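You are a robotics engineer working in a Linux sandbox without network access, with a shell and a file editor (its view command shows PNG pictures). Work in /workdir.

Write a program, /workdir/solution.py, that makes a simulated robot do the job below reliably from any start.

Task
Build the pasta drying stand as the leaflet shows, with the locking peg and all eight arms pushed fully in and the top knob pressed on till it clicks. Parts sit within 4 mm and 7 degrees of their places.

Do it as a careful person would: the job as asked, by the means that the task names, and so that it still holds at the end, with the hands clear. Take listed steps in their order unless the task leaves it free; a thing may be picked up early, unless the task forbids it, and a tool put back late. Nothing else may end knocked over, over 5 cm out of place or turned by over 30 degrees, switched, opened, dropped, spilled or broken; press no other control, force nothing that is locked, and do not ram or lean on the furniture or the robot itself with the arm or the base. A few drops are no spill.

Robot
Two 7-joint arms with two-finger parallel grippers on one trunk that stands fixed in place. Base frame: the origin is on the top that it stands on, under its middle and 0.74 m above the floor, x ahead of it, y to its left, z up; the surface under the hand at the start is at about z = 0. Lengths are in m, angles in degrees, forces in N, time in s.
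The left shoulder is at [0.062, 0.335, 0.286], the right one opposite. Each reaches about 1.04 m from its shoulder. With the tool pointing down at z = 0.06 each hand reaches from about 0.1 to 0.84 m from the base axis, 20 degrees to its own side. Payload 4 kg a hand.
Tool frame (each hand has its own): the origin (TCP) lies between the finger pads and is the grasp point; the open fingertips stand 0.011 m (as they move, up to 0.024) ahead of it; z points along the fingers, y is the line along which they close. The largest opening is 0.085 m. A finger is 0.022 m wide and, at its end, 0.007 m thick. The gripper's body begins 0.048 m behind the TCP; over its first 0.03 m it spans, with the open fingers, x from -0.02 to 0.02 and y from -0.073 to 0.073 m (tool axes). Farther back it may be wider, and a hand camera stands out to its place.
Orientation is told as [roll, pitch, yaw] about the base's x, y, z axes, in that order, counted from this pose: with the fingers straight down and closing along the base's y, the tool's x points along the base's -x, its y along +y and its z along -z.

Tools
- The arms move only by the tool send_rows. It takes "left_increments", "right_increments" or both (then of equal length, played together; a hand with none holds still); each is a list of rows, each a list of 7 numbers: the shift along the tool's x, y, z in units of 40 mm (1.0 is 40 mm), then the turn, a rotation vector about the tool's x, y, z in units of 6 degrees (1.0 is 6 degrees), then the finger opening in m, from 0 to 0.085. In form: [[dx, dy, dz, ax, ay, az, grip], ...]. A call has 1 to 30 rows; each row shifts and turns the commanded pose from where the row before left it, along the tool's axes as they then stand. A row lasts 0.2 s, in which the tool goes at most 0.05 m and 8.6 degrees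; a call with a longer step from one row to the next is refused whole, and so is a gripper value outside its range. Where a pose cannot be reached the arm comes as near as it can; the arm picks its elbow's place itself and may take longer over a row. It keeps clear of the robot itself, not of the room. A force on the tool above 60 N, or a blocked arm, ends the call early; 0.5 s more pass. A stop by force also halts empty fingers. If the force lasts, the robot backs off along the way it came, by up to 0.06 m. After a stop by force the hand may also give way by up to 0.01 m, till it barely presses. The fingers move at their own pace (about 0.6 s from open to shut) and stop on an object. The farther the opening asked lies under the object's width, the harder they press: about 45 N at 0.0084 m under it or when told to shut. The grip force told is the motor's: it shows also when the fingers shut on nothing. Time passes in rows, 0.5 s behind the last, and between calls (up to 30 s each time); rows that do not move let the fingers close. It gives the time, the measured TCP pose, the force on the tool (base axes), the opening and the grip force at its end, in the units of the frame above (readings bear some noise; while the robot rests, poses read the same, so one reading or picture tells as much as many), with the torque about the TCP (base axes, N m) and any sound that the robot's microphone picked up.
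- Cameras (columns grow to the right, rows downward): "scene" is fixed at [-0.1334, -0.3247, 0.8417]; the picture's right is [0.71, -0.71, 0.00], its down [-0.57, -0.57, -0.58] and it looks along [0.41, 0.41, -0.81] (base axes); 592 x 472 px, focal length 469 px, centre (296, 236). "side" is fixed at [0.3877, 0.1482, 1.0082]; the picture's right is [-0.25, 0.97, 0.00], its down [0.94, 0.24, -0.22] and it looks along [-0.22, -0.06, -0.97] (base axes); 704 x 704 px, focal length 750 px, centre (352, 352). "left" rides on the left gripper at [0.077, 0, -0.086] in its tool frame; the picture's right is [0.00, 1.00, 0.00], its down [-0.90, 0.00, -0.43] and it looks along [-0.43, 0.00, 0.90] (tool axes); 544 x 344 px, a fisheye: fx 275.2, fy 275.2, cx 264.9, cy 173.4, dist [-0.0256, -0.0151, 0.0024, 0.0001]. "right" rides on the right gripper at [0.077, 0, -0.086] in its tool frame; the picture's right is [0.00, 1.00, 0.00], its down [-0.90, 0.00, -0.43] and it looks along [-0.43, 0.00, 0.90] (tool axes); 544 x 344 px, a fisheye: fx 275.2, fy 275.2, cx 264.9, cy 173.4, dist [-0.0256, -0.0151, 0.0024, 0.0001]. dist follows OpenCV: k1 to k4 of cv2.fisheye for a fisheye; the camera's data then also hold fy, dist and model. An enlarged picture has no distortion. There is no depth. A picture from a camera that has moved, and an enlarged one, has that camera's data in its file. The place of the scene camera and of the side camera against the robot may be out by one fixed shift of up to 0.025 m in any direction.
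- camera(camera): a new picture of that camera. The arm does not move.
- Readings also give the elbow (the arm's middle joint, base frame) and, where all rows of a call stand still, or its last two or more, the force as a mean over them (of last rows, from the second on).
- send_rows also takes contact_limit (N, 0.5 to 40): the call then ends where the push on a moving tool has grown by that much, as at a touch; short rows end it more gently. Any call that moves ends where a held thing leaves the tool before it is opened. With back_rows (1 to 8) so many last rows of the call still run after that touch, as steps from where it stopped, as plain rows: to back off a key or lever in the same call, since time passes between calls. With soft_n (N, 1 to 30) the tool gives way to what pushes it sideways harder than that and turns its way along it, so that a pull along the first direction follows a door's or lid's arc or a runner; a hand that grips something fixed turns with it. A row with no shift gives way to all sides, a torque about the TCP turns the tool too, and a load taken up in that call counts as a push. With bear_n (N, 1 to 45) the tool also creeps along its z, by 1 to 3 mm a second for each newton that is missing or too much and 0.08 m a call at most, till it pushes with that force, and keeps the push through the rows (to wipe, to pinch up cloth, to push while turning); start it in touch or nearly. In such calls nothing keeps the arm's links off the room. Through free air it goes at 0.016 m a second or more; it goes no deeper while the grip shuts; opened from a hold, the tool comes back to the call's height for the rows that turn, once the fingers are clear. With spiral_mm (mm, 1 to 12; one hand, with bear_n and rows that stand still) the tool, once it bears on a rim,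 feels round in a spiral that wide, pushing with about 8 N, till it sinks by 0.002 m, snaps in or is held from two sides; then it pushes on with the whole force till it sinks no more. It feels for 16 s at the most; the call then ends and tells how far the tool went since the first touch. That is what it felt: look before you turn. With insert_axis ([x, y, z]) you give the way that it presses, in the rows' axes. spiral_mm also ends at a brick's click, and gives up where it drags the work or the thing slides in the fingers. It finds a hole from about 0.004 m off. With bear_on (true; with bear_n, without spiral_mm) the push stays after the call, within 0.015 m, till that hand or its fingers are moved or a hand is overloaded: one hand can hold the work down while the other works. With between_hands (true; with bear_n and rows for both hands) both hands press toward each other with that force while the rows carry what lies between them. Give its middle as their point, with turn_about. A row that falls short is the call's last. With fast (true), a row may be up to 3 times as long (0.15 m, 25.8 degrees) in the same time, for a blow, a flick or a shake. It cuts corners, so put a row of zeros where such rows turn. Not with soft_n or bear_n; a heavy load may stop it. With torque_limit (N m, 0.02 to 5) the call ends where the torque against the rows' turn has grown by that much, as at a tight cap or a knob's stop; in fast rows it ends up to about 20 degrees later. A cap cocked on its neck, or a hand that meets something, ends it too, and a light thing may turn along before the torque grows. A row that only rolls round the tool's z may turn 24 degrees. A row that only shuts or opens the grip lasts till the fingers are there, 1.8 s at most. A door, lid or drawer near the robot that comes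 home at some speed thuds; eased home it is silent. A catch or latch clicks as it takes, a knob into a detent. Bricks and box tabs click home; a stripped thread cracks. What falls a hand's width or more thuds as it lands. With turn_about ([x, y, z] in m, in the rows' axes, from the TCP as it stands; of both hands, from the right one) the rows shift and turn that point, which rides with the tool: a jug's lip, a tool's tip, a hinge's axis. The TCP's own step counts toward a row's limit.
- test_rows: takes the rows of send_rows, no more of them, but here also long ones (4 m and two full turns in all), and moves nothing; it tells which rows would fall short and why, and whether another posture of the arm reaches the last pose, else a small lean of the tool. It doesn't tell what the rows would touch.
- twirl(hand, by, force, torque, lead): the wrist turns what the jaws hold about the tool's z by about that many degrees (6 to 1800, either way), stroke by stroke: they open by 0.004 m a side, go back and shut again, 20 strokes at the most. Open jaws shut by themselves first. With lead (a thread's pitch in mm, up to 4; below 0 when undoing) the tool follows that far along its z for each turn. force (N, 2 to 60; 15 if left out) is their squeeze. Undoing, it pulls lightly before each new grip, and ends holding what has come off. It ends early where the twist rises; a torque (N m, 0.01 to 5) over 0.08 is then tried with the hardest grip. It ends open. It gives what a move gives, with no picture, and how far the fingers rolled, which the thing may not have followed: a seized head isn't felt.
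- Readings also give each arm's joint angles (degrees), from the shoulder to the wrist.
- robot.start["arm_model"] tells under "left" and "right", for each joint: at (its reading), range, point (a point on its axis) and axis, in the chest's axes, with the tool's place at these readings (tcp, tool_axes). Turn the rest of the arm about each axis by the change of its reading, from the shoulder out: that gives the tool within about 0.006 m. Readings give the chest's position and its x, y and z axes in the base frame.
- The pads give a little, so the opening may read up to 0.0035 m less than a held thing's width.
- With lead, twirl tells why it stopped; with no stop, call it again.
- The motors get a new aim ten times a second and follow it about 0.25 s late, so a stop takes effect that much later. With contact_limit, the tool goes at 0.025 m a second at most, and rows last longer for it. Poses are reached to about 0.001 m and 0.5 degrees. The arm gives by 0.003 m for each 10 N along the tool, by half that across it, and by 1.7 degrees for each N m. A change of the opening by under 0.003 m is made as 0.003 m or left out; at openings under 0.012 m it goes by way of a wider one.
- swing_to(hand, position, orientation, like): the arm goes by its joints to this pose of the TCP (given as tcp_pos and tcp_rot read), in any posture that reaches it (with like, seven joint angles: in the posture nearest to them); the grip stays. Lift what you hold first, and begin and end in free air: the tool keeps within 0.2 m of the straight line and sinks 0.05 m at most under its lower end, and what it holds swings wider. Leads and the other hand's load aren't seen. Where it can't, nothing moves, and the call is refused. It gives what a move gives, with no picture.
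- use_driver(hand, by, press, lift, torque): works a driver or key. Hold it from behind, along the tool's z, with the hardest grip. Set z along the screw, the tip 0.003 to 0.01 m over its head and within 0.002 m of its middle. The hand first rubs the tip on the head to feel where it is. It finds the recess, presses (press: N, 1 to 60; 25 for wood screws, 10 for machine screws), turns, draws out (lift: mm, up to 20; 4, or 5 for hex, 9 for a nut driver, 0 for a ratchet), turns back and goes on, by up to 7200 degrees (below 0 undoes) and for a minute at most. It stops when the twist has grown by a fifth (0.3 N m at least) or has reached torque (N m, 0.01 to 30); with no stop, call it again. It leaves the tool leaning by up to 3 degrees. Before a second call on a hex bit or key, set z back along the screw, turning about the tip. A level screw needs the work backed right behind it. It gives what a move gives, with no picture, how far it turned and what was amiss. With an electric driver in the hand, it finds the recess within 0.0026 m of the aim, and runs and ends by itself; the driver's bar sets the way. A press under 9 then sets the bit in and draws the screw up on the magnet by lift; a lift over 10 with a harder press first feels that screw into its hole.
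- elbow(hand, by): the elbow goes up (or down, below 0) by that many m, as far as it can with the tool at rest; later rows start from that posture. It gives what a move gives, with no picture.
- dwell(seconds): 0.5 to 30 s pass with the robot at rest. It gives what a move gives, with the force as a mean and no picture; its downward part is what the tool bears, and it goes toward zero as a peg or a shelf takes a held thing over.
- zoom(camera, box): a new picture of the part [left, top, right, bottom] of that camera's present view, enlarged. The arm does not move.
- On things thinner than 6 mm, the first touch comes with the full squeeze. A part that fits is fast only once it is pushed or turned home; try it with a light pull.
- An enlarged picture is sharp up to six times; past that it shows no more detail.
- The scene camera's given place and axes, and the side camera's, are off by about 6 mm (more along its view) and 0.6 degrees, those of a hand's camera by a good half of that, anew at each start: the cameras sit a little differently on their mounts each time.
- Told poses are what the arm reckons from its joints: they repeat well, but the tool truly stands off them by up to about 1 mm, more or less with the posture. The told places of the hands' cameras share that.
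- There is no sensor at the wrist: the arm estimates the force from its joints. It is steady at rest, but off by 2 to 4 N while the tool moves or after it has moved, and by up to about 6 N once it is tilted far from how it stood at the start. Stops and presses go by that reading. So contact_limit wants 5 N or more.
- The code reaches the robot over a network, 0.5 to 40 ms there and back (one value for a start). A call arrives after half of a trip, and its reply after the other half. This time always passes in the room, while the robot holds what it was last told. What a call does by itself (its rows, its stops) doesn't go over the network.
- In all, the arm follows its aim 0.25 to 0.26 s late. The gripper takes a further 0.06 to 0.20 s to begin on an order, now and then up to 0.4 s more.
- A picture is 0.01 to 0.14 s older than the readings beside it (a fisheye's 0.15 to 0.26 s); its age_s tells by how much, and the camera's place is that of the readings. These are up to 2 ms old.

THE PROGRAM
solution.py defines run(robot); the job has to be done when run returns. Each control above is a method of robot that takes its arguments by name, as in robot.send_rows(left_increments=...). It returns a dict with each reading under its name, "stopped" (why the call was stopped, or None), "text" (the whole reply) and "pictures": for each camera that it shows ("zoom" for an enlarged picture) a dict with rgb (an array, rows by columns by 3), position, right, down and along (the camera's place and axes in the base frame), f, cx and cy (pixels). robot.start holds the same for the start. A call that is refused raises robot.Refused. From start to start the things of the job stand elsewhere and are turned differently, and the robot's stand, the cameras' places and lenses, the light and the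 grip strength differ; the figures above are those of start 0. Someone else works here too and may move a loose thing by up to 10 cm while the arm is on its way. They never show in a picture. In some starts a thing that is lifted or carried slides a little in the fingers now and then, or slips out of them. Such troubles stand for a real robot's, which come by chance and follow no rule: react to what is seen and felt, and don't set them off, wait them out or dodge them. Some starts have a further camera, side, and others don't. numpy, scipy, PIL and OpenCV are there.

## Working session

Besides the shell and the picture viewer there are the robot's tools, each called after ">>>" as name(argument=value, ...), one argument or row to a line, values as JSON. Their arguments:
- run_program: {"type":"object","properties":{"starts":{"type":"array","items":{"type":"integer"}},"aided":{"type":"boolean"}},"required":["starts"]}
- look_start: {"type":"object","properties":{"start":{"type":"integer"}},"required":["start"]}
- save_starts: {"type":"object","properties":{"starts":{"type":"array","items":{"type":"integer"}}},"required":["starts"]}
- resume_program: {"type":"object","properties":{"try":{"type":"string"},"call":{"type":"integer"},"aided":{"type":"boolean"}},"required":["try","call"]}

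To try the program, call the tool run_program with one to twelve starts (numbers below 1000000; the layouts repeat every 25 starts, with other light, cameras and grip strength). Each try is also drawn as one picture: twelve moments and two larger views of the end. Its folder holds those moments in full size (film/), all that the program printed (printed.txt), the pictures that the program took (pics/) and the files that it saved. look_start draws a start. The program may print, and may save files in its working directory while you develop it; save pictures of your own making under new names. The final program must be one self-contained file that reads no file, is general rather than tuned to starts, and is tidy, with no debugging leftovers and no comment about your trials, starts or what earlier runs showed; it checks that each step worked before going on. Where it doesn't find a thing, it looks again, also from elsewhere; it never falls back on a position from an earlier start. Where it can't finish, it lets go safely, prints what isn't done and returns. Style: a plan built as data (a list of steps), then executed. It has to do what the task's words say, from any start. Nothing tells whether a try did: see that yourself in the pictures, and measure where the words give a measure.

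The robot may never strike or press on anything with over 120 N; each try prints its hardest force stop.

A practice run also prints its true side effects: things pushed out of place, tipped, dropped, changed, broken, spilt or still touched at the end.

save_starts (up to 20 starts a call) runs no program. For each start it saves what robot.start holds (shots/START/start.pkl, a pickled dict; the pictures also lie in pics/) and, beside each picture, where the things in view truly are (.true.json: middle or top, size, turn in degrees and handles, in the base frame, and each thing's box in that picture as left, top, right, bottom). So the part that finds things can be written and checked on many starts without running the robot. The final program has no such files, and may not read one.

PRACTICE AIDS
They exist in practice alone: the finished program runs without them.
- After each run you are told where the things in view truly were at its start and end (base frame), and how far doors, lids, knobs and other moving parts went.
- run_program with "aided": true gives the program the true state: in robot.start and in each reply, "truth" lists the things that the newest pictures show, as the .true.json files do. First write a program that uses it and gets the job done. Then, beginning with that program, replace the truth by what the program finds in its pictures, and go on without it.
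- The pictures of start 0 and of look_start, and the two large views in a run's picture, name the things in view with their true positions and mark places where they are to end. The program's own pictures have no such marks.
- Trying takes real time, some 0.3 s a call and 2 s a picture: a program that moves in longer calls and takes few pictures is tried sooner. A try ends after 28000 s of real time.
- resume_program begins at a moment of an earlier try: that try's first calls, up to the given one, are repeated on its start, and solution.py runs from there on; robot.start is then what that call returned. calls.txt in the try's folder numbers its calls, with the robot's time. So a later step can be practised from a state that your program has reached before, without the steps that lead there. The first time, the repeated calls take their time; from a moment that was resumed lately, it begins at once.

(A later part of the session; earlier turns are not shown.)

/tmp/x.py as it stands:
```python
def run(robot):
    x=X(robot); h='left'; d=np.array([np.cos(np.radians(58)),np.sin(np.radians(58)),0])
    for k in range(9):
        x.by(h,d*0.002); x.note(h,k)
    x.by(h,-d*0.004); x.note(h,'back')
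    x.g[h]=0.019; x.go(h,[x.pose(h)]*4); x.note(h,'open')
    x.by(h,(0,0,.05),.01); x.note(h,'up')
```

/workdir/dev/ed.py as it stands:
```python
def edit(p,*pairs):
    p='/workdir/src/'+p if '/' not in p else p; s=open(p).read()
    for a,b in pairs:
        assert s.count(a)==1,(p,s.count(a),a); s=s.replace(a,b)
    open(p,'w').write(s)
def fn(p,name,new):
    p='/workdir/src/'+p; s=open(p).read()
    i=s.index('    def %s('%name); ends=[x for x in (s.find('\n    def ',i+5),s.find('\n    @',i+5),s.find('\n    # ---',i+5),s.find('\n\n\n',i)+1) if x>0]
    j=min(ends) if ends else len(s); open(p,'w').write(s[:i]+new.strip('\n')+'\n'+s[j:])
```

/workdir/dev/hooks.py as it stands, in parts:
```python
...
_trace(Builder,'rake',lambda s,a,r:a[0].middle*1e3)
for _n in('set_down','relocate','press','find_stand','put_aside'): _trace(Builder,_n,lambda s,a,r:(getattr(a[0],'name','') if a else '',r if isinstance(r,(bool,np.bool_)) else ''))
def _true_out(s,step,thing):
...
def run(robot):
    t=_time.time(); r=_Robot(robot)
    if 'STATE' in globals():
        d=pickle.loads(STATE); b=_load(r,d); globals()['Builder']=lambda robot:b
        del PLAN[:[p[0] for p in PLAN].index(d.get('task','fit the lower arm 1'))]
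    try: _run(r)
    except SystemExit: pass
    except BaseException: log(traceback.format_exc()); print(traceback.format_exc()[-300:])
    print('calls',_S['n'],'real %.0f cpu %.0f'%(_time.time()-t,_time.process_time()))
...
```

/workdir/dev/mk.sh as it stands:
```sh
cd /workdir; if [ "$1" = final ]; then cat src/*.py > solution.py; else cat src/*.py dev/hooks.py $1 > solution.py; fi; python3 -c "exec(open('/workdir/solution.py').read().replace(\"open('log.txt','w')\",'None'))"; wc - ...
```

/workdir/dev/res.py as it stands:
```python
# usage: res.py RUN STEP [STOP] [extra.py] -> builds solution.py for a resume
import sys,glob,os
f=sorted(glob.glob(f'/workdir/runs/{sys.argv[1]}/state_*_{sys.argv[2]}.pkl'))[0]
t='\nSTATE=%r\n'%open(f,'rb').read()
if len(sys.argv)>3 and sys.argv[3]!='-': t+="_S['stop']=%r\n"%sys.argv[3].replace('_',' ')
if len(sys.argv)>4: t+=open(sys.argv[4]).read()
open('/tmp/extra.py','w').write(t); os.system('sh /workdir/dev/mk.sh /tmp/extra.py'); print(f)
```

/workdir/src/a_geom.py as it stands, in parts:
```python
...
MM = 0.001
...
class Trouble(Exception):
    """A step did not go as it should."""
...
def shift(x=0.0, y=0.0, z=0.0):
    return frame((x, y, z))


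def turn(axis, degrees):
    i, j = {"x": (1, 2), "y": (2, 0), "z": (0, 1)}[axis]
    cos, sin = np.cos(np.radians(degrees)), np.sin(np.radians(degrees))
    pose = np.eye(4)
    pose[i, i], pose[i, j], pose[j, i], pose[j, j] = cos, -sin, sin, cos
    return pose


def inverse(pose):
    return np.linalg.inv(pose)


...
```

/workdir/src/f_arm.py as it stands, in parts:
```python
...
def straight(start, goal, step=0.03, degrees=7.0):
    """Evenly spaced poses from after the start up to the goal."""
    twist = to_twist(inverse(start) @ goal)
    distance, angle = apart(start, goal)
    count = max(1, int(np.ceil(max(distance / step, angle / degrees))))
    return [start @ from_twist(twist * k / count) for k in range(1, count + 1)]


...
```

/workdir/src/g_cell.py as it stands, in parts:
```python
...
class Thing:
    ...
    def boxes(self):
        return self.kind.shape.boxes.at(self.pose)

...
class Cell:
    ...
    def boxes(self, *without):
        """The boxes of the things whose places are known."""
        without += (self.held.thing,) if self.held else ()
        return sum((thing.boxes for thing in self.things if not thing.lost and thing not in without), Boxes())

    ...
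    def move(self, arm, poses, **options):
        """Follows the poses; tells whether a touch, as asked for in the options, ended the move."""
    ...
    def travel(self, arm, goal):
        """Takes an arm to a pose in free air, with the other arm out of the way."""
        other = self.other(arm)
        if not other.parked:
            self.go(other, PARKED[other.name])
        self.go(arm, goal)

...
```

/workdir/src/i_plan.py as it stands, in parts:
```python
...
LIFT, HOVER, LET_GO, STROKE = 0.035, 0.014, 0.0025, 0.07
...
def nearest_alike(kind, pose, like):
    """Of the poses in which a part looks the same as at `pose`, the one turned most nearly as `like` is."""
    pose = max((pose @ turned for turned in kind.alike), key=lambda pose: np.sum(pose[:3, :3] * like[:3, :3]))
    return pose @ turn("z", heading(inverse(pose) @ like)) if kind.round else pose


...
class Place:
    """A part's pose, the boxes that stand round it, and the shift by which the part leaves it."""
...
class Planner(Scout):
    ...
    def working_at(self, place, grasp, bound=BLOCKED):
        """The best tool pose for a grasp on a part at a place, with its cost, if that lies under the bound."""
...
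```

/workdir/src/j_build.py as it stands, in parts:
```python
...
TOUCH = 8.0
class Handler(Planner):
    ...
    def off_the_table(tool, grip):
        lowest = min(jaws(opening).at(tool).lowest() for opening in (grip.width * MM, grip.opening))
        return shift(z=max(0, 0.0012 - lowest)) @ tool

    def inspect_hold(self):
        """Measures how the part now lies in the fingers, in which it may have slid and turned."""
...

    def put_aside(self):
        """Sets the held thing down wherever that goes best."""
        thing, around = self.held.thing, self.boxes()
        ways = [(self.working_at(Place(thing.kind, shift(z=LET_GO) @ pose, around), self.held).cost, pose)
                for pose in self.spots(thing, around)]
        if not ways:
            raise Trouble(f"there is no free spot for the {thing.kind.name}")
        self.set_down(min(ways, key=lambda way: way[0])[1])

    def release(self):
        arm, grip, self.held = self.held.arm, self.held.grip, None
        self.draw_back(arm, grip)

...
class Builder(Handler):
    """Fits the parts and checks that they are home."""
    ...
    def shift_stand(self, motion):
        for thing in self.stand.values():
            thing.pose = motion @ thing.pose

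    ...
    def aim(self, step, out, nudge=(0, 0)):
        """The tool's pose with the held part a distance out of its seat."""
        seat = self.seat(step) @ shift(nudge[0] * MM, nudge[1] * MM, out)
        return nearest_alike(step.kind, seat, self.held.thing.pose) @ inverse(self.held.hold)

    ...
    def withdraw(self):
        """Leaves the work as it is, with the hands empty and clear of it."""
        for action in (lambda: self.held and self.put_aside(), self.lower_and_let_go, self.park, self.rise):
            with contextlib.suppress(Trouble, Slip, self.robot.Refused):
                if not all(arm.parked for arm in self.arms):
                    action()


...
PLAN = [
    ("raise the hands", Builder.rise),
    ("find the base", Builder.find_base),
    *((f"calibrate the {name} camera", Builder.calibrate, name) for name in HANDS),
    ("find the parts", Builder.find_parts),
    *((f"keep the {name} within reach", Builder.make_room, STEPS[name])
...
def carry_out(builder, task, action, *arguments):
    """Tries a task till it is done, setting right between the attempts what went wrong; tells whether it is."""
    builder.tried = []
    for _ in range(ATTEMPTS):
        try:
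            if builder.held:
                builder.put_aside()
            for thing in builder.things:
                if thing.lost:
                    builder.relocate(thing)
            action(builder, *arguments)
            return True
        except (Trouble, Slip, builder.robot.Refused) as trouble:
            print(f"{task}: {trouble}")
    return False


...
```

>>> run_program(
  starts=[9,11,12,6],
  aided=true,
)

```text
start 9: the program ran to its end; ended at 967 s after 555 calls; force stops 0; side effects: none; picture: runs/027_start9/film.png
truly, at the start (base frame, m): marble base middle [0.275, 0.093, 0.034], turned -88.0 degrees; tall post middle [0.399, 0.244, 0.087], turned -86.0 degrees; locking peg middle [0.341, -0.413, 0.021], turned -154.0 degrees; square hub middle [0.189, 0.222, 0.014], turned -83.0 degrees; drying arm middle [0.224, -0.185, 0.021], turned -154.0 degrees; drying arm middle [0.239, -0.214, 0.021], turned -154.0 degrees; drying arm middle [0.253, -0.243, 0.021], turned -154.0 degrees; drying arm middle [0.267, -0.271, 0.021], turned -154.0 degrees; square hub middle [0.24, 0.363, 0.014], turned -66.0 degrees; drying arm middle [0.281, -0.3, 0.021], turned -154.0 degrees; drying arm middle [0.296, -0.329, 0.021], turned -154.0 degrees; drying arm middle [0.31, -0.357, 0.021], turned -154.0 degrees; drying arm middle [0.324, -0.386, 0.021], turned -154.0 degrees; short post middle [0.374, 0.352, 0.043], turned -112.0 degrees; noodle wand middle [0.441, 0.324, 0.062], turned -106.0 degrees; top knob middle [0.391, 0.189, 0.014], turned -60.0 degrees
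truly, at the end (base frame, m): marble base middle [0.275, 0.093, 0.034], turned -88.0 degrees; tall post middle [0.275, 0.093, 0.111], turned -88.0 degrees; locking peg middle [0.275, 0.046, 0.05], turned -90.0 degrees; square hub middle [0.275, 0.093, 0.237], turned -131.0 degrees; drying arm middle [0.277, 0.012, 0.16], turned -90.0 degrees; drying arm middle [0.357, 0.095, 0.159], turned 2.0 degrees; drying arm middle [0.274, 0.174, 0.161], turned 91.0 degrees; drying arm middle [0.194, 0.092, 0.161], turned -179.0 degrees; square hub middle [0.275, 0.093, 0.163], turned 92.0 degrees; drying arm middle [0.336, 0.04, 0.235], turned -41.0 degrees; drying arm middle [0.33, 0.154, 0.235], turned 48.0 degrees; drying arm middle [0.216, 0.149, 0.233], turned 136.0 degrees; drying arm middle [0.22, 0.034, 0.235], turned -133.0 degrees; short post middle [0.275, 0.093, 0.22], turned -177.0 degrees; noodle wand middle [0.234, 0.144, 0.08], turned -88.0 degrees; top knob middle [0.275, 0.093, 0.265], turned 76.0 degrees
the stand is built
calls 555 real 1235 cpu 94

start 11: the program ran to its end; ended at 949 s after 552 calls; force stops 0; side effects: none; picture: runs/027_start11/film.png
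truly, at the start (base frame, m): marble base middle [0.317, 0.082, 0.034], turned -92.0 degrees; tall post middle [0.491, 0.174, 0.087], turned -54.0 degrees; locking peg middle [0.397, -0.455, 0.021], turned -163.0 degrees; square hub middle [0.183, 0.245, 0.014], turned -91.0 degrees; drying arm middle [0.321, -0.211, 0.021], turned -163.0 degrees; drying arm middle [0.33, -0.242, 0.021], turned -163.0 degrees; drying arm middle [0.339, -0.272, 0.021], turned -163.0 degrees; drying arm middle [0.348, -0.303, 0.021], turned -163.0 degrees; square hub middle [0.181, 0.326, 0.014], turned -76.0 degrees; drying arm middle [0.358, -0.333, 0.021], turned -163.0 degrees; drying arm middle [0.367, -0.364, 0.021], turned -163.0 degrees; drying arm middle [0.376, -0.395, 0.021], turned -163.0 degrees; drying arm middle [0.385, -0.425, 0.021], turned -163.0 degrees; short post middle [0.405, 0.252, 0.043], turned -75.0 degrees; noodle wand middle [0.496, 0.268, 0.062], turned -110.0 degrees; top knob middle [0.254, 0.217, 0.014], turned -74.0 degrees
truly, at the end (base frame, m): marble base middle [0.317, 0.082, 0.034], turned -92.0 degrees; tall post middle [0.317, 0.082, 0.111], turned 88.0 degrees; locking peg middle [0.313, 0.035, 0.05], turned -95.0 degrees; square hub middle [0.317, 0.082, 0.237], turned -45.0 degrees; drying arm middle [0.314, 0.001, 0.16], turned -92.0 degrees; drying arm middle [0.397, 0.079, 0.16], turned -2.0 degrees; drying arm middle [0.318, 0.163, 0.16], turned 89.0 degrees; drying arm middle [0.235, 0.086, 0.16], turned 178.0 degrees; square hub middle [0.316, 0.082, 0.163], turned 178.0 degrees; drying arm middle [0.258, 0.027, 0.235], turned -137.0 degrees; drying arm middle [0.262, 0.141, 0.235], turned 133.0 degrees; drying arm middle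 [0.376, 0.138, 0.235], turned 43.0 degrees; drying arm middle [0.373, 0.023, 0.235], turned -47.0 degrees; short post middle [0.317, 0.082, 0.22], turned -91.0 degrees; noodle wand middle [0.279, 0.135, 0.08], turned -168.0 degrees; top knob middle [0.317, 0.082, 0.265], turned 177.0 degrees
the stand is built
calls 552 real 1233 cpu 95

start 12: the program ran to its end; ended at 926 s after 544 calls; force stops 0; side effects: none; picture: runs/027_start12/film.png
truly, at the start (base frame, m): marble base middle [0.296, 0.09, 0.034], turned -87.0 degrees; tall post middle [0.399, 0.212, 0.087], turned -104.0 degrees; locking peg middle [0.298, -0.346, 0.021], turned -156.0 degrees; square hub middle [0.155, 0.196, 0.014], turned -97.0 degrees; drying arm middle [0.192, -0.113, 0.021], turned -156.0 degrees; drying arm middle [0.205, -0.142, 0.021], turned -156.0 degrees; drying arm middle [0.218, -0.172, 0.021], turned -156.0 degrees; drying arm middle [0.231, -0.201, 0.021], turned -156.0 degrees; square hub middle [0.198, 0.305, 0.014], turned -118.0 degrees; drying arm middle [0.244, -0.23, 0.021], turned -156.0 degrees; drying arm middle [0.257, -0.259, 0.021], turned -156.0 degrees; drying arm middle [0.27, -0.288, 0.021], turned -156.0 degrees; drying arm middle [0.283, -0.318, 0.021], turned -156.0 degrees; short post middle [0.281, 0.362, 0.043], turned -113.0 degrees; noodle wand middle [0.393, 0.283, 0.062], turned -116.0 degrees; top knob middle [0.305, 0.248, 0.014], turned -76.0 degrees
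truly, at the end (base frame, m): marble base middle [0.296, 0.09, 0.034], turned -87.0 degrees; tall post middle [0.296, 0.09, 0.111], turned -87.0 degrees; locking peg middle [0.297, 0.042, 0.05], turned -89.0 degrees; square hub middle [0.296, 0.09, 0.237], turned -132.0 degrees; drying arm middle [0.299, 0.009, 0.16], turned -87.0 degrees; drying arm middle [0.377, 0.093, 0.16], turned 2.0 degrees; drying arm middle [0.291, 0.171, 0.161], turned 93.0 degrees; drying arm middle [0.215, 0.086, 0.161], turned -177.0 degrees; square hub middle [0.296, 0.09, 0.163], turned 3.0 degrees; drying arm middle [0.357, 0.036, 0.234], turned -41.0 degrees; drying arm middle [0.35, 0.15, 0.233], turned 47.0 degrees; drying arm middle [0.236, 0.145, 0.234], turned 138.0 degrees; drying arm middle [0.241, 0.03, 0.235], turned -133.0 degrees; short post middle [0.296, 0.09, 0.22], turned -86.0 degrees; noodle wand middle [0.254, 0.14, 0.08], turned 93.0 degrees; top knob middle [0.296, 0.09, 0.265], turned 122.0 degrees
the stand is built
calls 544 real 1216 cpu 91

start 6: the program ran to its end; ended at 1050 s after 588 calls; force stops 0; side effects: none; picture: runs/027_start6/film.png
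truly, at the start (base frame, m): marble base middle [0.254, 0.168, 0.034], turned -89.0 degrees; tall post middle [0.386, 0.157, 0.087], turned -74.0 degrees; locking peg middle [0.251, -0.237, 0.021], turned -157.0 degrees; square hub middle [0.158, 0.296, 0.014], turned -86.0 degrees; drying arm middle [0.15, -0.002, 0.021], turned -157.0 degrees; drying arm middle [0.162, -0.032, 0.021], turned -157.0 degrees; drying arm middle [0.175, -0.061, 0.021], turned -157.0 degrees; drying arm middle [0.187, -0.091, 0.021], turned -157.0 degrees; square hub middle [0.253, 0.44, 0.014], turned -97.0 degrees; drying arm middle [0.2, -0.12, 0.021], turned -157.0 degrees; drying arm middle [0.212, -0.15, 0.021], turned -157.0 degrees; drying arm middle [0.224, -0.179, 0.021], turned -157.0 degrees; drying arm middle [0.237, -0.209, 0.021], turned -157.0 degrees; short post middle [0.359, 0.283, 0.043], turned -116.0 degrees; noodle wand middle [0.442, 0.242, 0.062], turned -67.0 degrees; top knob middle [0.286, 0.316, 0.014], turned -64.0 degrees
truly, at the end (base frame, m): marble base middle [0.254, 0.168, 0.034], turned -89.0 degrees; tall post middle [0.254, 0.168, 0.111], turned 91.0 degrees; locking peg middle [0.254, 0.121, 0.05], turned -91.0 degrees; square hub middle [0.255, 0.168, 0.163], turned 1.0 degrees; drying arm middle [0.254, 0.249, 0.16], turned 91.0 degrees; drying arm middle [0.174, 0.167, 0.16], turned -180.0 degrees; drying arm middle [0.313, 0.111, 0.234], turned -44.0 degrees; drying arm middle [0.256, 0.087, 0.16], turned -89.0 degrees; square hub middle [0.255, 0.168, 0.237], turned 136.0 degrees; drying arm middle [0.336, 0.168, 0.16], turned 0.0 degrees; drying arm middle [0.312, 0.225, 0.234], turned 44.0 degrees; drying arm middle [0.198,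 0.226, 0.235], turned 134.0 degrees; drying arm middle [0.198, 0.11, 0.234], turned -134.0 degrees; short post middle [0.255, 0.168, 0.22], turned -179.0 degrees; noodle wand middle [0.214, 0.22, 0.08], turned 0.0 degrees; top knob middle [0.255, 0.168, 0.265], turned 146.0 degrees
fit the upper hub: the hub is not where it was
the stand is built
calls 588 real 1343 cpu 110
```

```bash
cd /workdir; grep -B5 -A8 "TROUBLE" runs/027_start6/log.txt | cut -c1-220; for r in 9 11 12 6; do echo == $r; grep -E "TROUBLE|REFUSED|press" runs/027_start$r/log.txt | cut -c1-160; grep -E "^\[[0-9]+ [0-9]+s\] look_over" runs/027_start$r/log.txt | tail -9 | sed -E "s/.*look_over \('([a-z 0-9]+)', array\(\[.*, +([-0-9. ]+)\]\), 'true out', '([-0-9.?]+)', 'yaw ([-0-9.]+).*/\1 \2 \3 \4;/" | tr '\n' ' '; echo; done
```

```text
[343 631s] ===== fit the upper hub
[343 631s] plan ('upper hub', array([254., 439.,  14.]), ('left', 'grip', 0, 'tilt 30', 'cost 2.5'), None) cpu 1.5
[346 642s]     swing_to right {} [0.2796, -0.4501, 0.3599] F [0.8, -1.2, -1.8] op 0.0522 
[348 648s]     swing_to left {} [0.2885, 0.435, 0.36] F [-3.2, -0.2, 3.0] op 0.0788 
[350 651s]   measure hub 1 sup 0.17 d [-3.9 -3.5  0. ] [0.  0.  7.1] sd [0.5 0.4 0.3] err [62.  21.1  0. ] tilt 0
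[350 651s] TROUBLE the hub is not where it was
[359 672s] whereabouts [[182.0, 418.0, 14.0], [198.0, 415.0, 29.0], [185.0, 432.0, 29.0], [182.0, 405.0, 29.0], [172.0, 420.0, 29.0]] cpu 9.1
[361 686s]   measure hub 1 sup 0.72 d [-3.  -0.9 -0. ] [-1.2 -1.5  4.1] sd [0.4 0.4 0.5] err [ 1.  -0.7 -0. ] tilt 0
[364 699s]   measure hub 2 sup 0.69 d [-2.8 -0.8  0.4] [-0.6 -0.5  4.1] sd [0.3 0.3 0.3] err [ 0.5 -0.5  0.4] tilt 0
[364 699s] relocate ('', '') cpu 10.5
[364 699s] plan ('upper hub', array([185., 418.,  14.]), ('left', 'grip', 0, 'tilt 30', 'cost 4.6'), None) cpu 1.4
[367 709s]   measure hub 1 sup 0.67 d [-0.3 -0.2  0. ] [ 0.1 -0.4  0.3] sd [0.4 0.4 0.3] err [ 0.8 -0.2  0. ] tilt 0
[369 712s]     send_rows left {'contact_limit': 12.0} [0.1905, 0.417, 0.0262] F [-2.4, -0.5, 1.3] op 0.0784 
[373 723s]   measure group19 1 sup 0.68 d [ 0.3 -0.9 -0.1] [-0.  -0.   0.4] sd [0.6 0.6 0.5] 
== 9
[504 881s] press ('top knob', '') cpu 0.2
locking peg 0.63 -0.5 -1.0; lower arm 1 -0.25 -0.1 -0.6; lower arm 2 0.09 0.9 -0.6; lower arm 3 -0.14 -0.1 -0.8; lower arm 4 -0.14 -0.1 -1.1; upper arm 1 -0.22 -0.3 46.5; upper arm 2 -0.06 1.0 46.9; upper arm 3 0.16 0.2 46.8; upper arm 4 -0.14 -0.5 46.7; 
== 11
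[506 879s] press ('top knob', '') cpu 0.2
locking peg 0.8  -0.1 0.2; lower arm 1 -0.28 -0.1 0.1; lower arm 2 -0.44 -0.0 -0.5; lower arm 3 -0.46 -0.1 -0.3; lower arm 4 -0.09 -0.0 -0.2; upper arm 1 -0.23 0.2 46.4; upper arm 2 -0.51 0.2 46.7; upper arm 3 -0.28 -0.5 46.7; upper arm 4 -0.46 -0.5 46.6; 
== 12
[495 840s] press ('top knob', '') cpu 0.2
locking peg 0.92 0.7 0.3; lower arm 1 0.29 -0.0 -0.2; lower arm 2 0.04 -0.0 -0.2; lower arm 3 -0.   0.1 -0.3; lower arm 4 -0.09 0.0 -0.3; upper arm 1 -0.22 0.4 45.5; upper arm 2 0.28 -0.4 45.9; upper arm 3 -0.08 0.3 45.6; upper arm 4 -0.2  0.3 45.6; 
== 6
[350 651s] TROUBLE the hub is not where it was
[538 964s] press ('top knob', '') cpu 0.2
locking peg 0.61 -0.3 -0.1; lower arm 1 -0.38 -0.1 0.4; lower arm 2 -0.35 -0.1 0.4; lower arm 3 -0.26 -0.1 0.7; lower arm 4 -0.28 -0.1 1.0; upper arm 1 -0.87 0.2 45.3; upper arm 2 -0.4  -0.5 45.6; upper arm 3 -0.53 0.2 45.2; upper arm 4 -0.7  0.2 45.1; 
```

View /workdir/runs/027_start11/film.png

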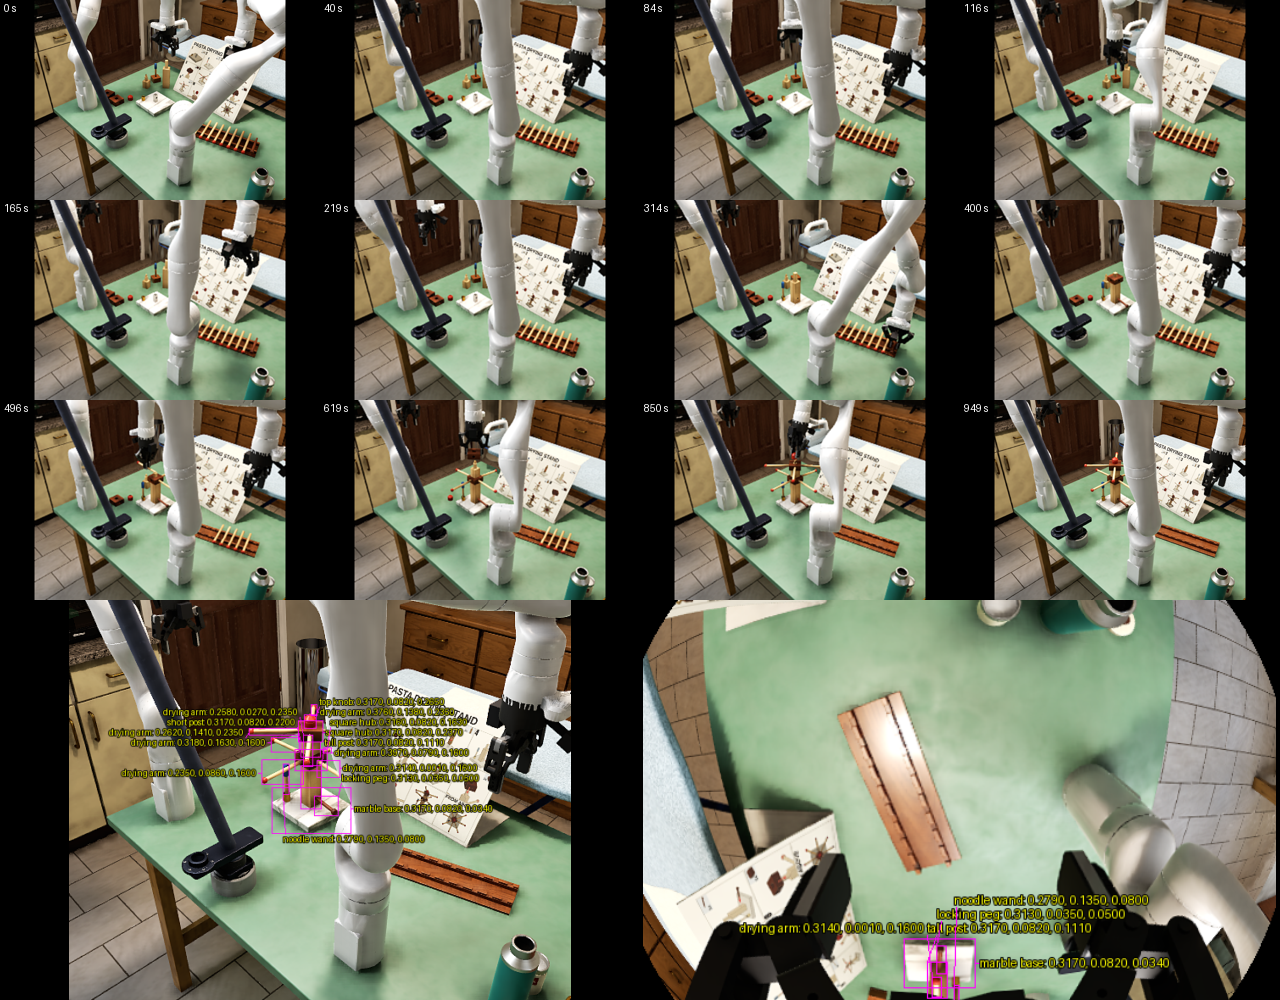

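```bash
cd /workdir && for r in 024_start4 024_start5; do echo == $r; grep -E " DROP |TRUTH|TROUBLE|SKIPPED|relocate" runs/$r/log.txt | cut -c1-170 | awk '{k=$0; sub(/^\[[^]]*\] /,"",k); if(k!=p) print; p=k}' | grep -B4 -A1 "no way\|SKIPPED" | head -40; ls runs/$r | grep state | tr '\n' ' '; done; head -5 runs/024_start4/calls.txt | cut -c1-200
```

```text
== 024_start4
[592 1190s] DROP fit the top knob (2, 0.3) top knob [259. 313. 177.]
[594 1193s]   TRUTH [([0.186, 0.2, 0.014], 156.0, 88, [-0.006, 0.034])]
[594 1193s] TROUBLE the top knob slipped out of the fingers
[607 1223s] relocate ('', '') cpu 6.3
[607 1223s] TROUBLE there is no way to take the top knob
[607 1223s] SKIPPED fit the top knob
state_078_fit_wand.pkl state_078_keep_top_knob_within_reach.pkl state_104_fit_tall_post.pkl state_131_fit_locking_peg.pkl state_199_fit_lower_hub.pkl state_248_fit_lower_arm_1.pkl state_279_fit_lower_arm_2.pkl state_310_fit_lower_arm_3.pkl state_339_fit_lower_arm_4.pkl state_367_fit_short_post.pkl state_395_fit_upper_hub.pkl state_452_fit_upper_arm_1.pkl state_482_fit_upper_arm_2.pkl state_510_fit_upper_arm_3.pkl state_554_fit_upper_arm_4.pkl state_584_fit_top_knob.pkl state_607_check_locking_peg.pkl state_613_check_lower_arm_1.pkl state_619_check_lower_arm_2.pkl state_626_check_lower_arm_3.pkl state_630_check_lower_arm_4.pkl state_634_check_upper_arm_1.pkl state_638_check_upper_arm_2.pkl state_642_check_upper_arm_3.pkl state_646_check_upper_arm_4.pkl == 024_start5
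[198 496s] DROP fit the locking peg (3, 0.16) locking peg [299.  45. 116.]
[200 499s]   TRUTH [([0.336, 0.033, 0.029], -78.0, 150, [0.017, 0.04])]
[200 499s] TROUBLE the locking peg slipped out of the fingers
[219 570s] relocate ('', '') cpu 10.6
[219 570s] TROUBLE there is no way to take the locking peg
[219 570s] SKIPPED fit the locking peg
[228 604s] DROP fit the lower hub (2, 0.94) hub [175. 326.  54.]
--
[318 791s] DROP fit the lower arm 2 (2, 0.51) drying arm [356. -79. 203.]
[320 794s]   TRUTH [([0.41, -0.074, 0.006], -91.0, 59, [-0.005, 0.018])]
[320 794s] TROUBLE the drying arm slipped out of the fingers
[336 853s] relocate ('', '') cpu 13.3
[336 853s] TROUBLE there is no way to take the drying arm
[336 853s] SKIPPED fit the lower arm 2
[375 940s] DROP fit the lower arm 4 (2, 0.79) drying arm [340.  41. 222.]
state_079_fit_wand.pkl state_079_keep_top_knob_within_reach.pkl state_158_fit_tall_post.pkl state_184_fit_locking_peg.pkl state_219_fit_lower_hub.pkl state_282_fit_lower_arm_1.pkl state_311_fit_lower_arm_2.pkl state_336_fit_lower_arm_3.pkl state_367_fit_lower_arm_4.pkl state_427_fit_short_post.pkl state_517_fit_upper_hub.pkl state_543_fit_upper_arm_1.pkl state_573_fit_upper_arm_2.pkl state_621_fit_upper_arm_3.pkl state_675_fit_upper_arm_4.pkl state_707_fit_top_knob.pkl state_774_check_lower_arm_1.pkl state_782_check_lower_arm_3.pkl state_789_check_lower_arm_4.pkl state_793_check_upper_arm_1.pkl state_798_check_upper_arm_2.pkl state_813_check_upper_arm_3.pkl state_817_check_upper_arm_4.pkl 1 1.0 s send_rows
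2 2.1 s send_rows
3 12.2 s swing_to
4 23.1 s swing_to
5 25.6 s send_rows
```

```bash
cd /workdir/dev && cat > /tmp/e.py <<'E'
from ed import *
edit('/workdir/dev/hooks.py',("d.get('task','fit the lower arm 1'))])","_S.get('from',d.get('task')))]); _S.get('patch',lambda b:0)(b)".replace(']);','];',1)) if False else ("del PLAN[:[p[0] for p in PLAN].index(d.get('task','fit the lower arm 1'))]","del PLAN[:[p[0] for p in PLAN].index(_S.get('from',d.get('task')))]; _S.get('patch',lambda b:0)(b)"))
E
PYTHONPATH=. python3 /tmp/e.py; cd ..; echo "_S['from']='fit the locking peg'" > /tmp/x.py; python3 dev/res.py 024_start5 fit_lower_hub fit_lower_hub /tmp/x.py
```

```text
2091 solution.py
/workdir/runs/024_start5/state_219_fit_lower_hub.pkl
```

>>> resume_program(
  try="024_start5",
  call=219,
  aided=true,
)

```text
start 5: the program ran to its end; ended at 682 s after 48 calls; force stops 0; side effects: none; picture: runs/028_start5/film.png
truly, at the start (base frame, m): marble base middle [0.354, 0.091, 0.034], turned -78.0 degrees; tall post middle [0.422, 0.228, 0.087], turned -77.0 degrees; locking peg middle [0.347, -0.392, 0.021], turned -166.0 degrees; square hub middle [0.158, 0.221, 0.014], turned -93.0 degrees; drying arm middle [0.282, -0.144, 0.021], turned -166.0 degrees; drying arm middle [0.29, -0.175, 0.021], turned -166.0 degrees; drying arm middle [0.298, -0.206, 0.021], turned -166.0 degrees; drying arm middle [0.306, -0.237, 0.021], turned -166.0 degrees; square hub middle [0.173, 0.325, 0.014], turned -68.0 degrees; drying arm middle [0.313, -0.269, 0.021], turned -166.0 degrees; drying arm middle [0.321, -0.3, 0.021], turned -166.0 degrees; drying arm middle [0.329, -0.331, 0.021], turned -166.0 degrees; drying arm middle [0.336, -0.362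, 0.021], turned -166.0 degrees; short post middle [0.232, 0.246, 0.043], turned -119.0 degrees; noodle wand middle [0.44, 0.31, 0.062], turned -97.0 degrees; top knob middle [0.343, 0.258, 0.014], turned -94.0 degrees
truly, at the end (base frame, m): marble base middle [0.354, 0.091, 0.034], turned -78.0 degrees; tall post middle [0.354, 0.091, 0.111], turned 102.0 degrees; locking peg middle [0.363, 0.045, 0.05], turned -79.0 degrees; square hub middle [0.158, 0.221, 0.014], turned -93.0 degrees; drying arm middle [0.282, -0.144, 0.021], turned -166.0 degrees; drying arm middle [0.29, -0.175, 0.021], turned -166.0 degrees; drying arm middle [0.298, -0.206, 0.021], turned -166.0 degrees; drying arm middle [0.306, -0.238, 0.021], turned -166.0 degrees; square hub middle [0.173, 0.325, 0.014], turned -68.0 degrees; drying arm middle [0.313, -0.269, 0.021], turned -166.0 degrees; drying arm middle [0.321, -0.3, 0.021], turned -166.0 degrees; drying arm middle [0.329, -0.331, 0.021], turned -166.0 degrees; drying arm middle [0.336, -0.362, 0.021], turned -166.0 degrees; short post middle [0.232, 0.246, 0.043], turned -119.0 degrees; noodle wand middle [0.304, 0.134, 0.08], turned -124.0 degrees; top knob middle [0.343, 0.258, 0.014], turned -94.0 degrees
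fit the locking peg: the locking peg slipped out of the fingers
calls 267 real 144 cpu 25
```

```bash
cd /workdir; cut -c1-210 runs/028_start5/log.txt | head -34; echo "_S['from']='fit the lower arm 2'" > /tmp/x.py; python3 dev/res.py 024_start5 fit_lower_arm_3 fit_lower_arm_3 /tmp/x.py
```

```text
[219 0s] ===== fit the locking peg
[219 0s] plan ('locking peg', array([336.,  32.,  30.]), ('left', 'grip', 11, 'tilt 15', 'cost 7.7'), array([ 0.45, -0.02,  0.  ])) cpu 11.4
[222 589s]   measure locking peg 1 sup 0.73 d [0.2 0.1 0.8] [-0.2 -0.1  0. ] sd [0.3 0.4 0.5] err [ 0.2 -1.4  1.1] tilt 150
[224 593s]     send_rows left {'contact_limit': 12.0} [0.3426, 0.0029, 0.0523] F [0.6, -0.6, 1.7] op 0.0192 
[227 598s]     send_rows left {} [0.3379, 0.0031, 0.0872] F [0.0, -0.7, 1.3] op 0.0 stopped in row 1 (left hand): the held thing left the tool; the commanded pose is now the measured one
[227 598s] TROUBLE the locking peg slipped out of the fingers
[236 621s] whereabouts [[345.0, 3.0, 27.0], [343.0, 18.0, 27.0], [345.0, 3.0, 27.0], [342.0, 15.0, 30.0], [345.0, 3.0, 30.0]] cpu 7.9
[238 636s]   measure locking peg 1 sup 0.76 d [-0.3 -1.  -0.2] [-0.3  0.1 -0.1] sd [1.1 0.4 0.4] err [-0.4 -0.5  1.1] tilt 143
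[240 643s]   measure locking peg 2 sup 0.77 d [-0.4 -1.1 -0.3] [-0.3  0.2 -0.1] sd [0.8 0.3 0.3] err [-0.5 -0.5  1.2] tilt 143
[240 643s] relocate ('', '') cpu 9.9
[240 643s] plan ('locking peg', array([345.,   3.,  27.]), ('left', 'grip', 1, 'tilt 22', 'cost 2.1'), None) cpu 1.2
[243 651s]   measure locking peg 1 sup 0.81 d [0.4 0.4 0.7] [-0.1 -0.3 -0. ] sd [0.4 0.4 0.4] err [ 0.1 -1.   0.9] tilt 143
[245 655s]     send_rows left {'contact_limit': 12.0} [0.3468, -0.0084, 0.0438] F [-1.8, -1.1, 1.3] op 0.0185 
[249 664s]   measure group9 1 sup 0.72 d [0.3 0.9 0.1] [ 0.1 -0.2  0.2] sd [0.5 0.5 0.5] 
[250 664s]   measure tall post 1 sup 0.62 d [-0.2 -0.4 -0.4] [-0.1  0.2  0.4] sd [0.4 0.4 0.6] err [ 0.8 -0.  -0.8] tilt 0
[254 669s]   measure locking peg 3 sup 0.68 d [-0.6 -0.1  0.1] [ 0.1  0.  -0. ] sd [0.3 0.2 0.3] err [1.3 0.  0.9] tilt 120
[254 669s]   measure locking peg 3 sup 0.68 d [-0.6 -0.1  0.1] [ 0.1 -0.  -0. ] sd [0.3 0.2 0.3] err [1.2 0.1 0.9] tilt 120
[254 669s]   measure locking peg 3 sup 0.68 d [-0.6 -0.1  0.1] [ 0.1 -0.  -0. ] sd [0.3 0.2 0.3] err [1.2 0.1 0.8] tilt 120
[257 672s]   measure tall post 1 sup 0.56 d [-0.1  0.3  0.2] [ 0.  0. -0.] sd [0.4 0.4 0.4] err [ 1.1  0.1 -0.6] tilt 0
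[260 676s]     send_rows left {'contact_limit': 8.0} [0.3788, 0.0268, 0.0708] F [-1.2, -0.4, 0.0] op 0.0096 
[261 676s] sunk ('6.9 of 23.7', 'true out', '16.2') cpu 0.0
[262 678s]     send_rows left {'contact_limit': 8.0} [0.3752, 0.0436, 0.0702] F [0.3, -5.4, -0.4] op 0.0096 
[265 682s]   measure group9 1 sup 0.71 d [-0.4  0.2  0.1] [ 0.3  0.3 -0.6] sd [0.5 0.5 0.5] 
[266 682s]   measure tall post 1 sup 0.66 d [-0.5 -0.7 -0.6] [-0.4  0.1  0.5] sd [0.5 0.5 0.6] err [ 0.6  0.1 -0.9] tilt 0
[267 682s]   measure locking peg 1 sup 0.81 d [-0.2  0.4  0.4] [0.8 1.1 0. ] sd [0.4 0.4 0.4] err [ 0.9 -0.2 -0.1] tilt 120
[267 682s] look_over ('locking peg', array([-0.63,  0.39,  0.39]), 'true out', '-0.0', 'yaw 0.5') cpu 0.2
[267 682s] ===== fit the lower hub
2091 solution.py
/workdir/runs/024_start5/state_336_fit_lower_arm_3.pkl
```

>>> resume_program(
  try="024_start5",
  call=336,
  aided=true,
)

```text
start 5: the program ran to its end; ended at 1098 s after 127 calls; force stops 0; side effects: none; picture: runs/029_start5/film.png
truly, at the start (base frame, m): marble base middle [0.354, 0.091, 0.034], turned -78.0 degrees; tall post middle [0.422, 0.228, 0.087], turned -77.0 degrees; locking peg middle [0.347, -0.392, 0.021], turned -166.0 degrees; square hub middle [0.158, 0.221, 0.014], turned -93.0 degrees; drying arm middle [0.282, -0.144, 0.021], turned -166.0 degrees; drying arm middle [0.29, -0.175, 0.021], turned -166.0 degrees; drying arm middle [0.298, -0.206, 0.021], turned -166.0 degrees; drying arm middle [0.306, -0.237, 0.021], turned -166.0 degrees; square hub middle [0.173, 0.325, 0.014], turned -68.0 degrees; drying arm middle [0.313, -0.269, 0.021], turned -166.0 degrees; drying arm middle [0.321, -0.3, 0.021], turned -166.0 degrees; drying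 arm middle [0.329, -0.331, 0.021], turned -166.0 degrees; drying arm middle [0.336, -0.362, 0.021], turned -166.0 degrees; short post middle [0.232, 0.246, 0.043], turned -119.0 degrees; noodle wand middle [0.44, 0.31, 0.062], turned -97.0 degrees; top knob middle [0.343, 0.258, 0.014], turned -94.0 degrees
truly, at the end (base frame, m): marble base middle [0.354, 0.091, 0.034], turned -78.0 degrees; tall post middle [0.354, 0.091, 0.111], turned 102.0 degrees; locking peg middle [0.336, 0.033, 0.029], turned -78.0 degrees; square hub middle [0.158, 0.221, 0.014], turned -93.0 degrees; drying arm middle [0.282, -0.144, 0.021], turned -166.0 degrees; drying arm middle [0.464, 0.112, 0.021], turned 12.0 degrees; drying arm middle [0.298, -0.206, 0.021], turned -166.0 degrees; drying arm middle [0.306, -0.238, 0.021], turned -166.0 degrees; square hub middle [0.418, -0.066, 0.014], turned 15.0 degrees; drying arm middle [0.313, -0.269, 0.021], turned -166.0 degrees; drying arm middle [0.321, -0.3, 0.021], turned -166.0 degrees; drying arm middle [0.329, -0.331, 0.021], turned -166.0 degrees; drying arm middle [0.336, -0.362, 0.021], turned -166.0 degrees; short post middle [0.232, 0.246, 0.043], turned -119.0 degrees; noodle wand middle [0.304, 0.134, 0.08], turned -124.0 degrees; top knob middle [0.343, 0.258, 0.014], turned -94.0 degrees
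fit the lower arm 2: the drying arm is not where it was
fit the lower arm 2: the drying arm does not go in
fit the lower arm 2: the drying arm cannot be set down
fit the lower arm 2: the drying arm cannot be set down
fit the lower arm 2: the drying arm cannot be set down
fit the lower arm 2: the drying arm cannot be set down
not done: fit the lower arm 2; fit the lower arm 3; fit the lower arm 4; fit the short pos
calls 463 real 322 cpu 37
```

```bash
cd /workdir && cut -c1-200 runs/029_start5/log.txt | grep -v "measure drying arm 3" | awk 'NR<34 || NR>88' | head -80
```

```text
[336 0s] ===== fit the lower arm 2
[336 0s] plan ('lower arm 2', array([410., -73.,   6.]), ('left', 'grip', 17, 'tilt 14', 'cost 8.1'), array([0.2 , 0.13, 0.  ])) cpu 12.7
[340 892s]   measure drying arm 1 sup 0.16 d [0.2 9.3 1.5] [ 1.3 -0.1 -0. ] sd [0.4 0.5 0.7] err [135.6  69.4 -15. ] tilt 0
[340 892s] TROUBLE the drying arm is not where it was
[340 892s] TROUBLE the left arm has no clear way
[349 920s] whereabouts [[288.0, -177.0, 20.0], [273.0, -151.0, 34.0], [283.0, -162.0, 20.0], [288.0, -218.0, 30.0], [280.0, -178.0, 34.0]] cpu 10.4
[351 934s]   measure drying arm 1 sup 0.79 d [-1.1 -2.4 -2.7] [-1.2 -0.3  0. ] sd [0.5 0.4 0.4] err [-0.  -1.   0.9] tilt 0
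[354 943s]   measure drying arm 2 sup 0.80 d [-1.2 -2.3 -3. ] [-0.8  0.8 -0. ] sd [0.4 0.3 0.3] err [ 0.1 -0.6 -0.3] tilt 0
[354 943s] relocate ('', '') cpu 14.3
[354 943s] plan ('lower arm 2', array([ 290., -176.,   21.]), ('left', 'grip', 0, 'tilt 0', 'cost 1.3'), None) cpu 1.0
[356 956s]     swing_to right {} [0.2804, -0.4497, 0.3598] F [-0.3, 0.6, -0.4] op 0.0852 
[360 966s]   measure drying arm 1 sup 0.74 d [ 0.   0.4 -0.5] [-0.1 -0.2  0. ] sd [0.4 0.4 0.4] err [ 0.8 -1.  -0.1] tilt 0
[362 970s]     send_rows left {'contact_limit': 12.0} [0.2933, -0.175, 0.0387] F [-0.2, -0.4, -0.1] op 0.0187 
[367 982s]   measure group16 1 sup 0.50 d [ 0.5 -1.2 -0.3] [ 0.2 -0.1  0.6] sd [0.5 0.5 0.6] 
[368 982s]   measure hub 1 sup 0.11 d [-0.3 -0.4  0.3] [0.1 0.  0.2] sd [0.5 0.5 0.7] err [-64.2 156.  149. ] tilt 0
[375 987s]   measure hub 1 sup 0.13 d [-0.   0.1 -0.7] [0. 0. 0.] sd [0.4 0.4 0.5] err [-63.7 155.9 148. ] tilt 0
[378 991s]     send_rows left {'contact_limit': 8.0} [0.442, 0.1069, 0.1791] F [-0.9, -1.1, -0.2] op 0.0096 
[379 991s] sunk ('1.8 of 18.4', 'true out', '-19.2') cpu 0.0
[382 996s]   measure group16 1 sup 0.52 d [ 0.1 -0.3 -0.6] [ 0.1 -0.1  0.2] sd [0.5 0.5 0.6] 
[383 996s]   measure hub 1 sup 0.10 d [-0.1 -0.2  0.2] [ 0.1  0.  -0.2] sd [0.5 0.5 0.7] err [-64.1 155.8 148.6] tilt 0
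[390 1002s]   measure hub 1 sup 0.11 d [-0.3  0.1 -0.9] [-0.  0.  0.] sd [0.4 0.4 0.5] err [-63.8 156.  147.5] tilt 0
[393 1006s]     send_rows left {'contact_limit': 8.0} [0.4412, 0.1077, 0.1776] F [-0.4, -1.0, 0.2] op 0.0096 
[394 1006s] sunk ('1.5 of 18.4', 'true out', '-19.6') cpu 0.0
[397 1012s]   measure group16 1 sup 0.50 d [-0.1 -0.  -0.2] [ 0.1 -0.1  0.1] sd [0.5 0.5 0.6] 
[398 1012s]   measure hub 1 sup 0.13 d [ 0.8 -0.4 -0.1] [-0.  0.  0.] sd [0.5 0.5 0.7] err [-64.2 155.  148.7] tilt 0
[405 1017s]   measure hub 1 sup 0.08 d [-0.   0.1 -0.7] [-0.  0.  0.] sd [0.4 0.4 0.5] err [-63.9 155.9 148.1] tilt 0
[408 1021s]     send_rows left {'contact_limit': 8.0} [0.4413, 0.1084, 0.1806] F [0.4, -1.3, 0.2] op 0.0096 
[409 1021s] sunk ('1.7 of 18.4', 'true out', '-19.1') cpu 0.0
[412 1026s]   measure group16 1 sup 0.51 d [-0.1  0.1 -0.4] [ 0.2 -0.1  0. ] sd [0.5 0.5 0.6] 
[413 1026s]   measure hub 1 sup 0.12 d [-0.3 -0.1  0.2] [ 0.  -0.  -0.5] sd [0.4 0.5 0.7] err [-64.1 156.2 148.8] tilt 0
[420 1032s]   measure hub 1 sup 0.16 d [ 0.1  0.1 -0.6] [-0. -0. -0.] sd [0.4 0.4 0.5] err [-63.9 155.9 148. ] tilt 0
[423 1035s]     send_rows left {'contact_limit': 8.0} [0.4414, 0.1078, 0.1765] F [-0.6, -0.6, -1.3] op 0.0096 
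[424 1035s] sunk ('1.7 of 18.4', 'true out', '-19.0') cpu 0.0
```

View /workdir/runs/029_start5/film.png

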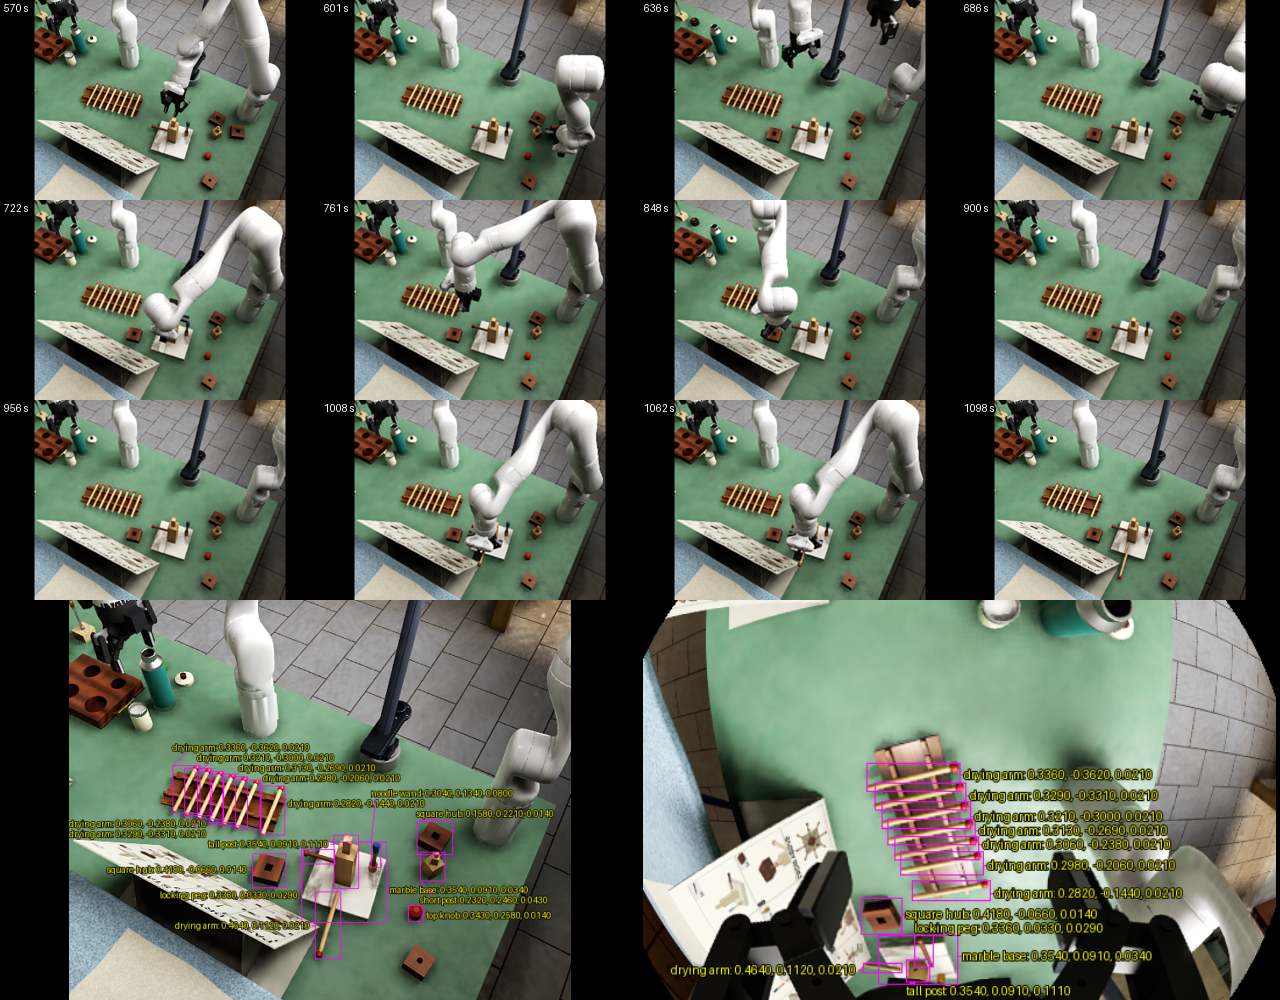

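```bash
cd /workdir/dev && cat > /tmp/e.py <<'E'
from ed import *
fn('j_build.py','set_down','''
    def way_down(self, pose):
        """How to lay the held thing down at a pose; the fingertips may keep it a little off the table."""
        return self.working_at(Place(self.held.thing.kind, shift(z=3 * LET_GO) @ pose, self.boxes()), self.held)

    def set_down(self, pose):
        """Leaves the held thing at rest at a pose."""
        arm, thing, way = self.held.arm, self.held.thing, self.way_down(pose)
        if not way.grasp:
            raise Trouble(f"the {thing.kind.name} cannot be set down")
        self.travel(arm, shift(z=LIFT) @ way.tool)
        with contextlib.suppress(Trouble):
            self.inspect_hold()
        pose = nearest_alike(thing.kind, pose, thing.pose)
        tool = self.off_the_table(pose @ inverse(self.held.hold), self.held.grip)
        self.move(arm, straight(arm.pose, shift(z=0.02) @ tool, 0.01))
        self.move(arm, straight(arm.pose, tool, 0.003) + [tool], contact_limit=TOUCH)
        thing.pose = pose
        self.release()
''')
fn('j_build.py','put_aside','''
    def put_aside(self):
        """Sets the held thing, if there is one, down wherever that goes best."""
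        if self.held:
            spots = self.spots(self.held.thing, self.boxes())
            if not spots:
                raise Trouble(f"there is no free spot for the {self.held.thing.kind.name}")
            self.set_down(min(spots, key=self.way_down))
''')
edit('j_build.py',('(lambda: self.held and self.put_aside(), self','(self.put_aside, self'),
('''            if builder.held:
                builder.put_aside()
''','''            builder.put_aside()
'''))
edit('/workdir/dev/hooks.py',("for _n in('set_down','relocate','press','find_stand','put_aside')","for _n in('set_down','relocate','press','find_stand')"))
E
PYTHONPATH=. python3 /tmp/e.py; cd ..; ls runs/027_start9 | grep state | head -18 | tr '\n' ' '; cat > /tmp/x.py <<'E'
def _p(b):
    c=b.stand['base'].pose; b.shift_stand(shift(.05,-.045)@c@turn('z',12)@inverse(c))
_S['patch']=_p
_ins=Builder.insert
def _once(s,step):
    if step.name=='locking peg' and not _S.get('did'): _S['did']=1; raise Trouble('dev: put it aside')
    if step.name=='lower hub' and _S.get('did')==1: _S['did']=2; c=s.stand['base'].pose; s.shift_stand(shift(-.03,-.06)@c@turn('z',-15)@inverse(c))
    if step.name=='lower arm 1' and _S.get('did')==2: _S['did']=3; _ins(s,step); s.move(s.held.arm, straight(s.held.arm.pose, s.aim(step, step.depth*MM + HOVER), 0.002)); raise Trouble('dev: put it aside')
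    return _ins(s,step)
Builder.insert=_once
E
python3 dev/res.py 027_start9 fit_wand fit_lower_arm_2 /tmp/x.py
```

```text
state_075_fit_wand.pkl state_075_keep_top_knob_within_reach.pkl state_102_fit_tall_post.pkl state_126_fit_locking_peg.pkl state_155_fit_lower_hub.pkl state_179_fit_lower_arm_1.pkl state_210_fit_lower_arm_2.pkl state_238_fit_lower_arm_3.pkl state_268_fit_lower_arm_4.pkl state_297_fit_short_post.pkl state_321_fit_upper_hub.pkl state_347_fit_upper_arm_1.pkl state_378_fit_upper_arm_2.pkl state_406_fit_upper_arm_3.pkl state_435_fit_upper_arm_4.pkl state_467_fit_top_knob.pkl state_507_check_locking_peg.pkl state_511_check_lower_arm_1.pkl 2101 solution.py
/workdir/runs/027_start9/state_075_fit_wand.pkl
```

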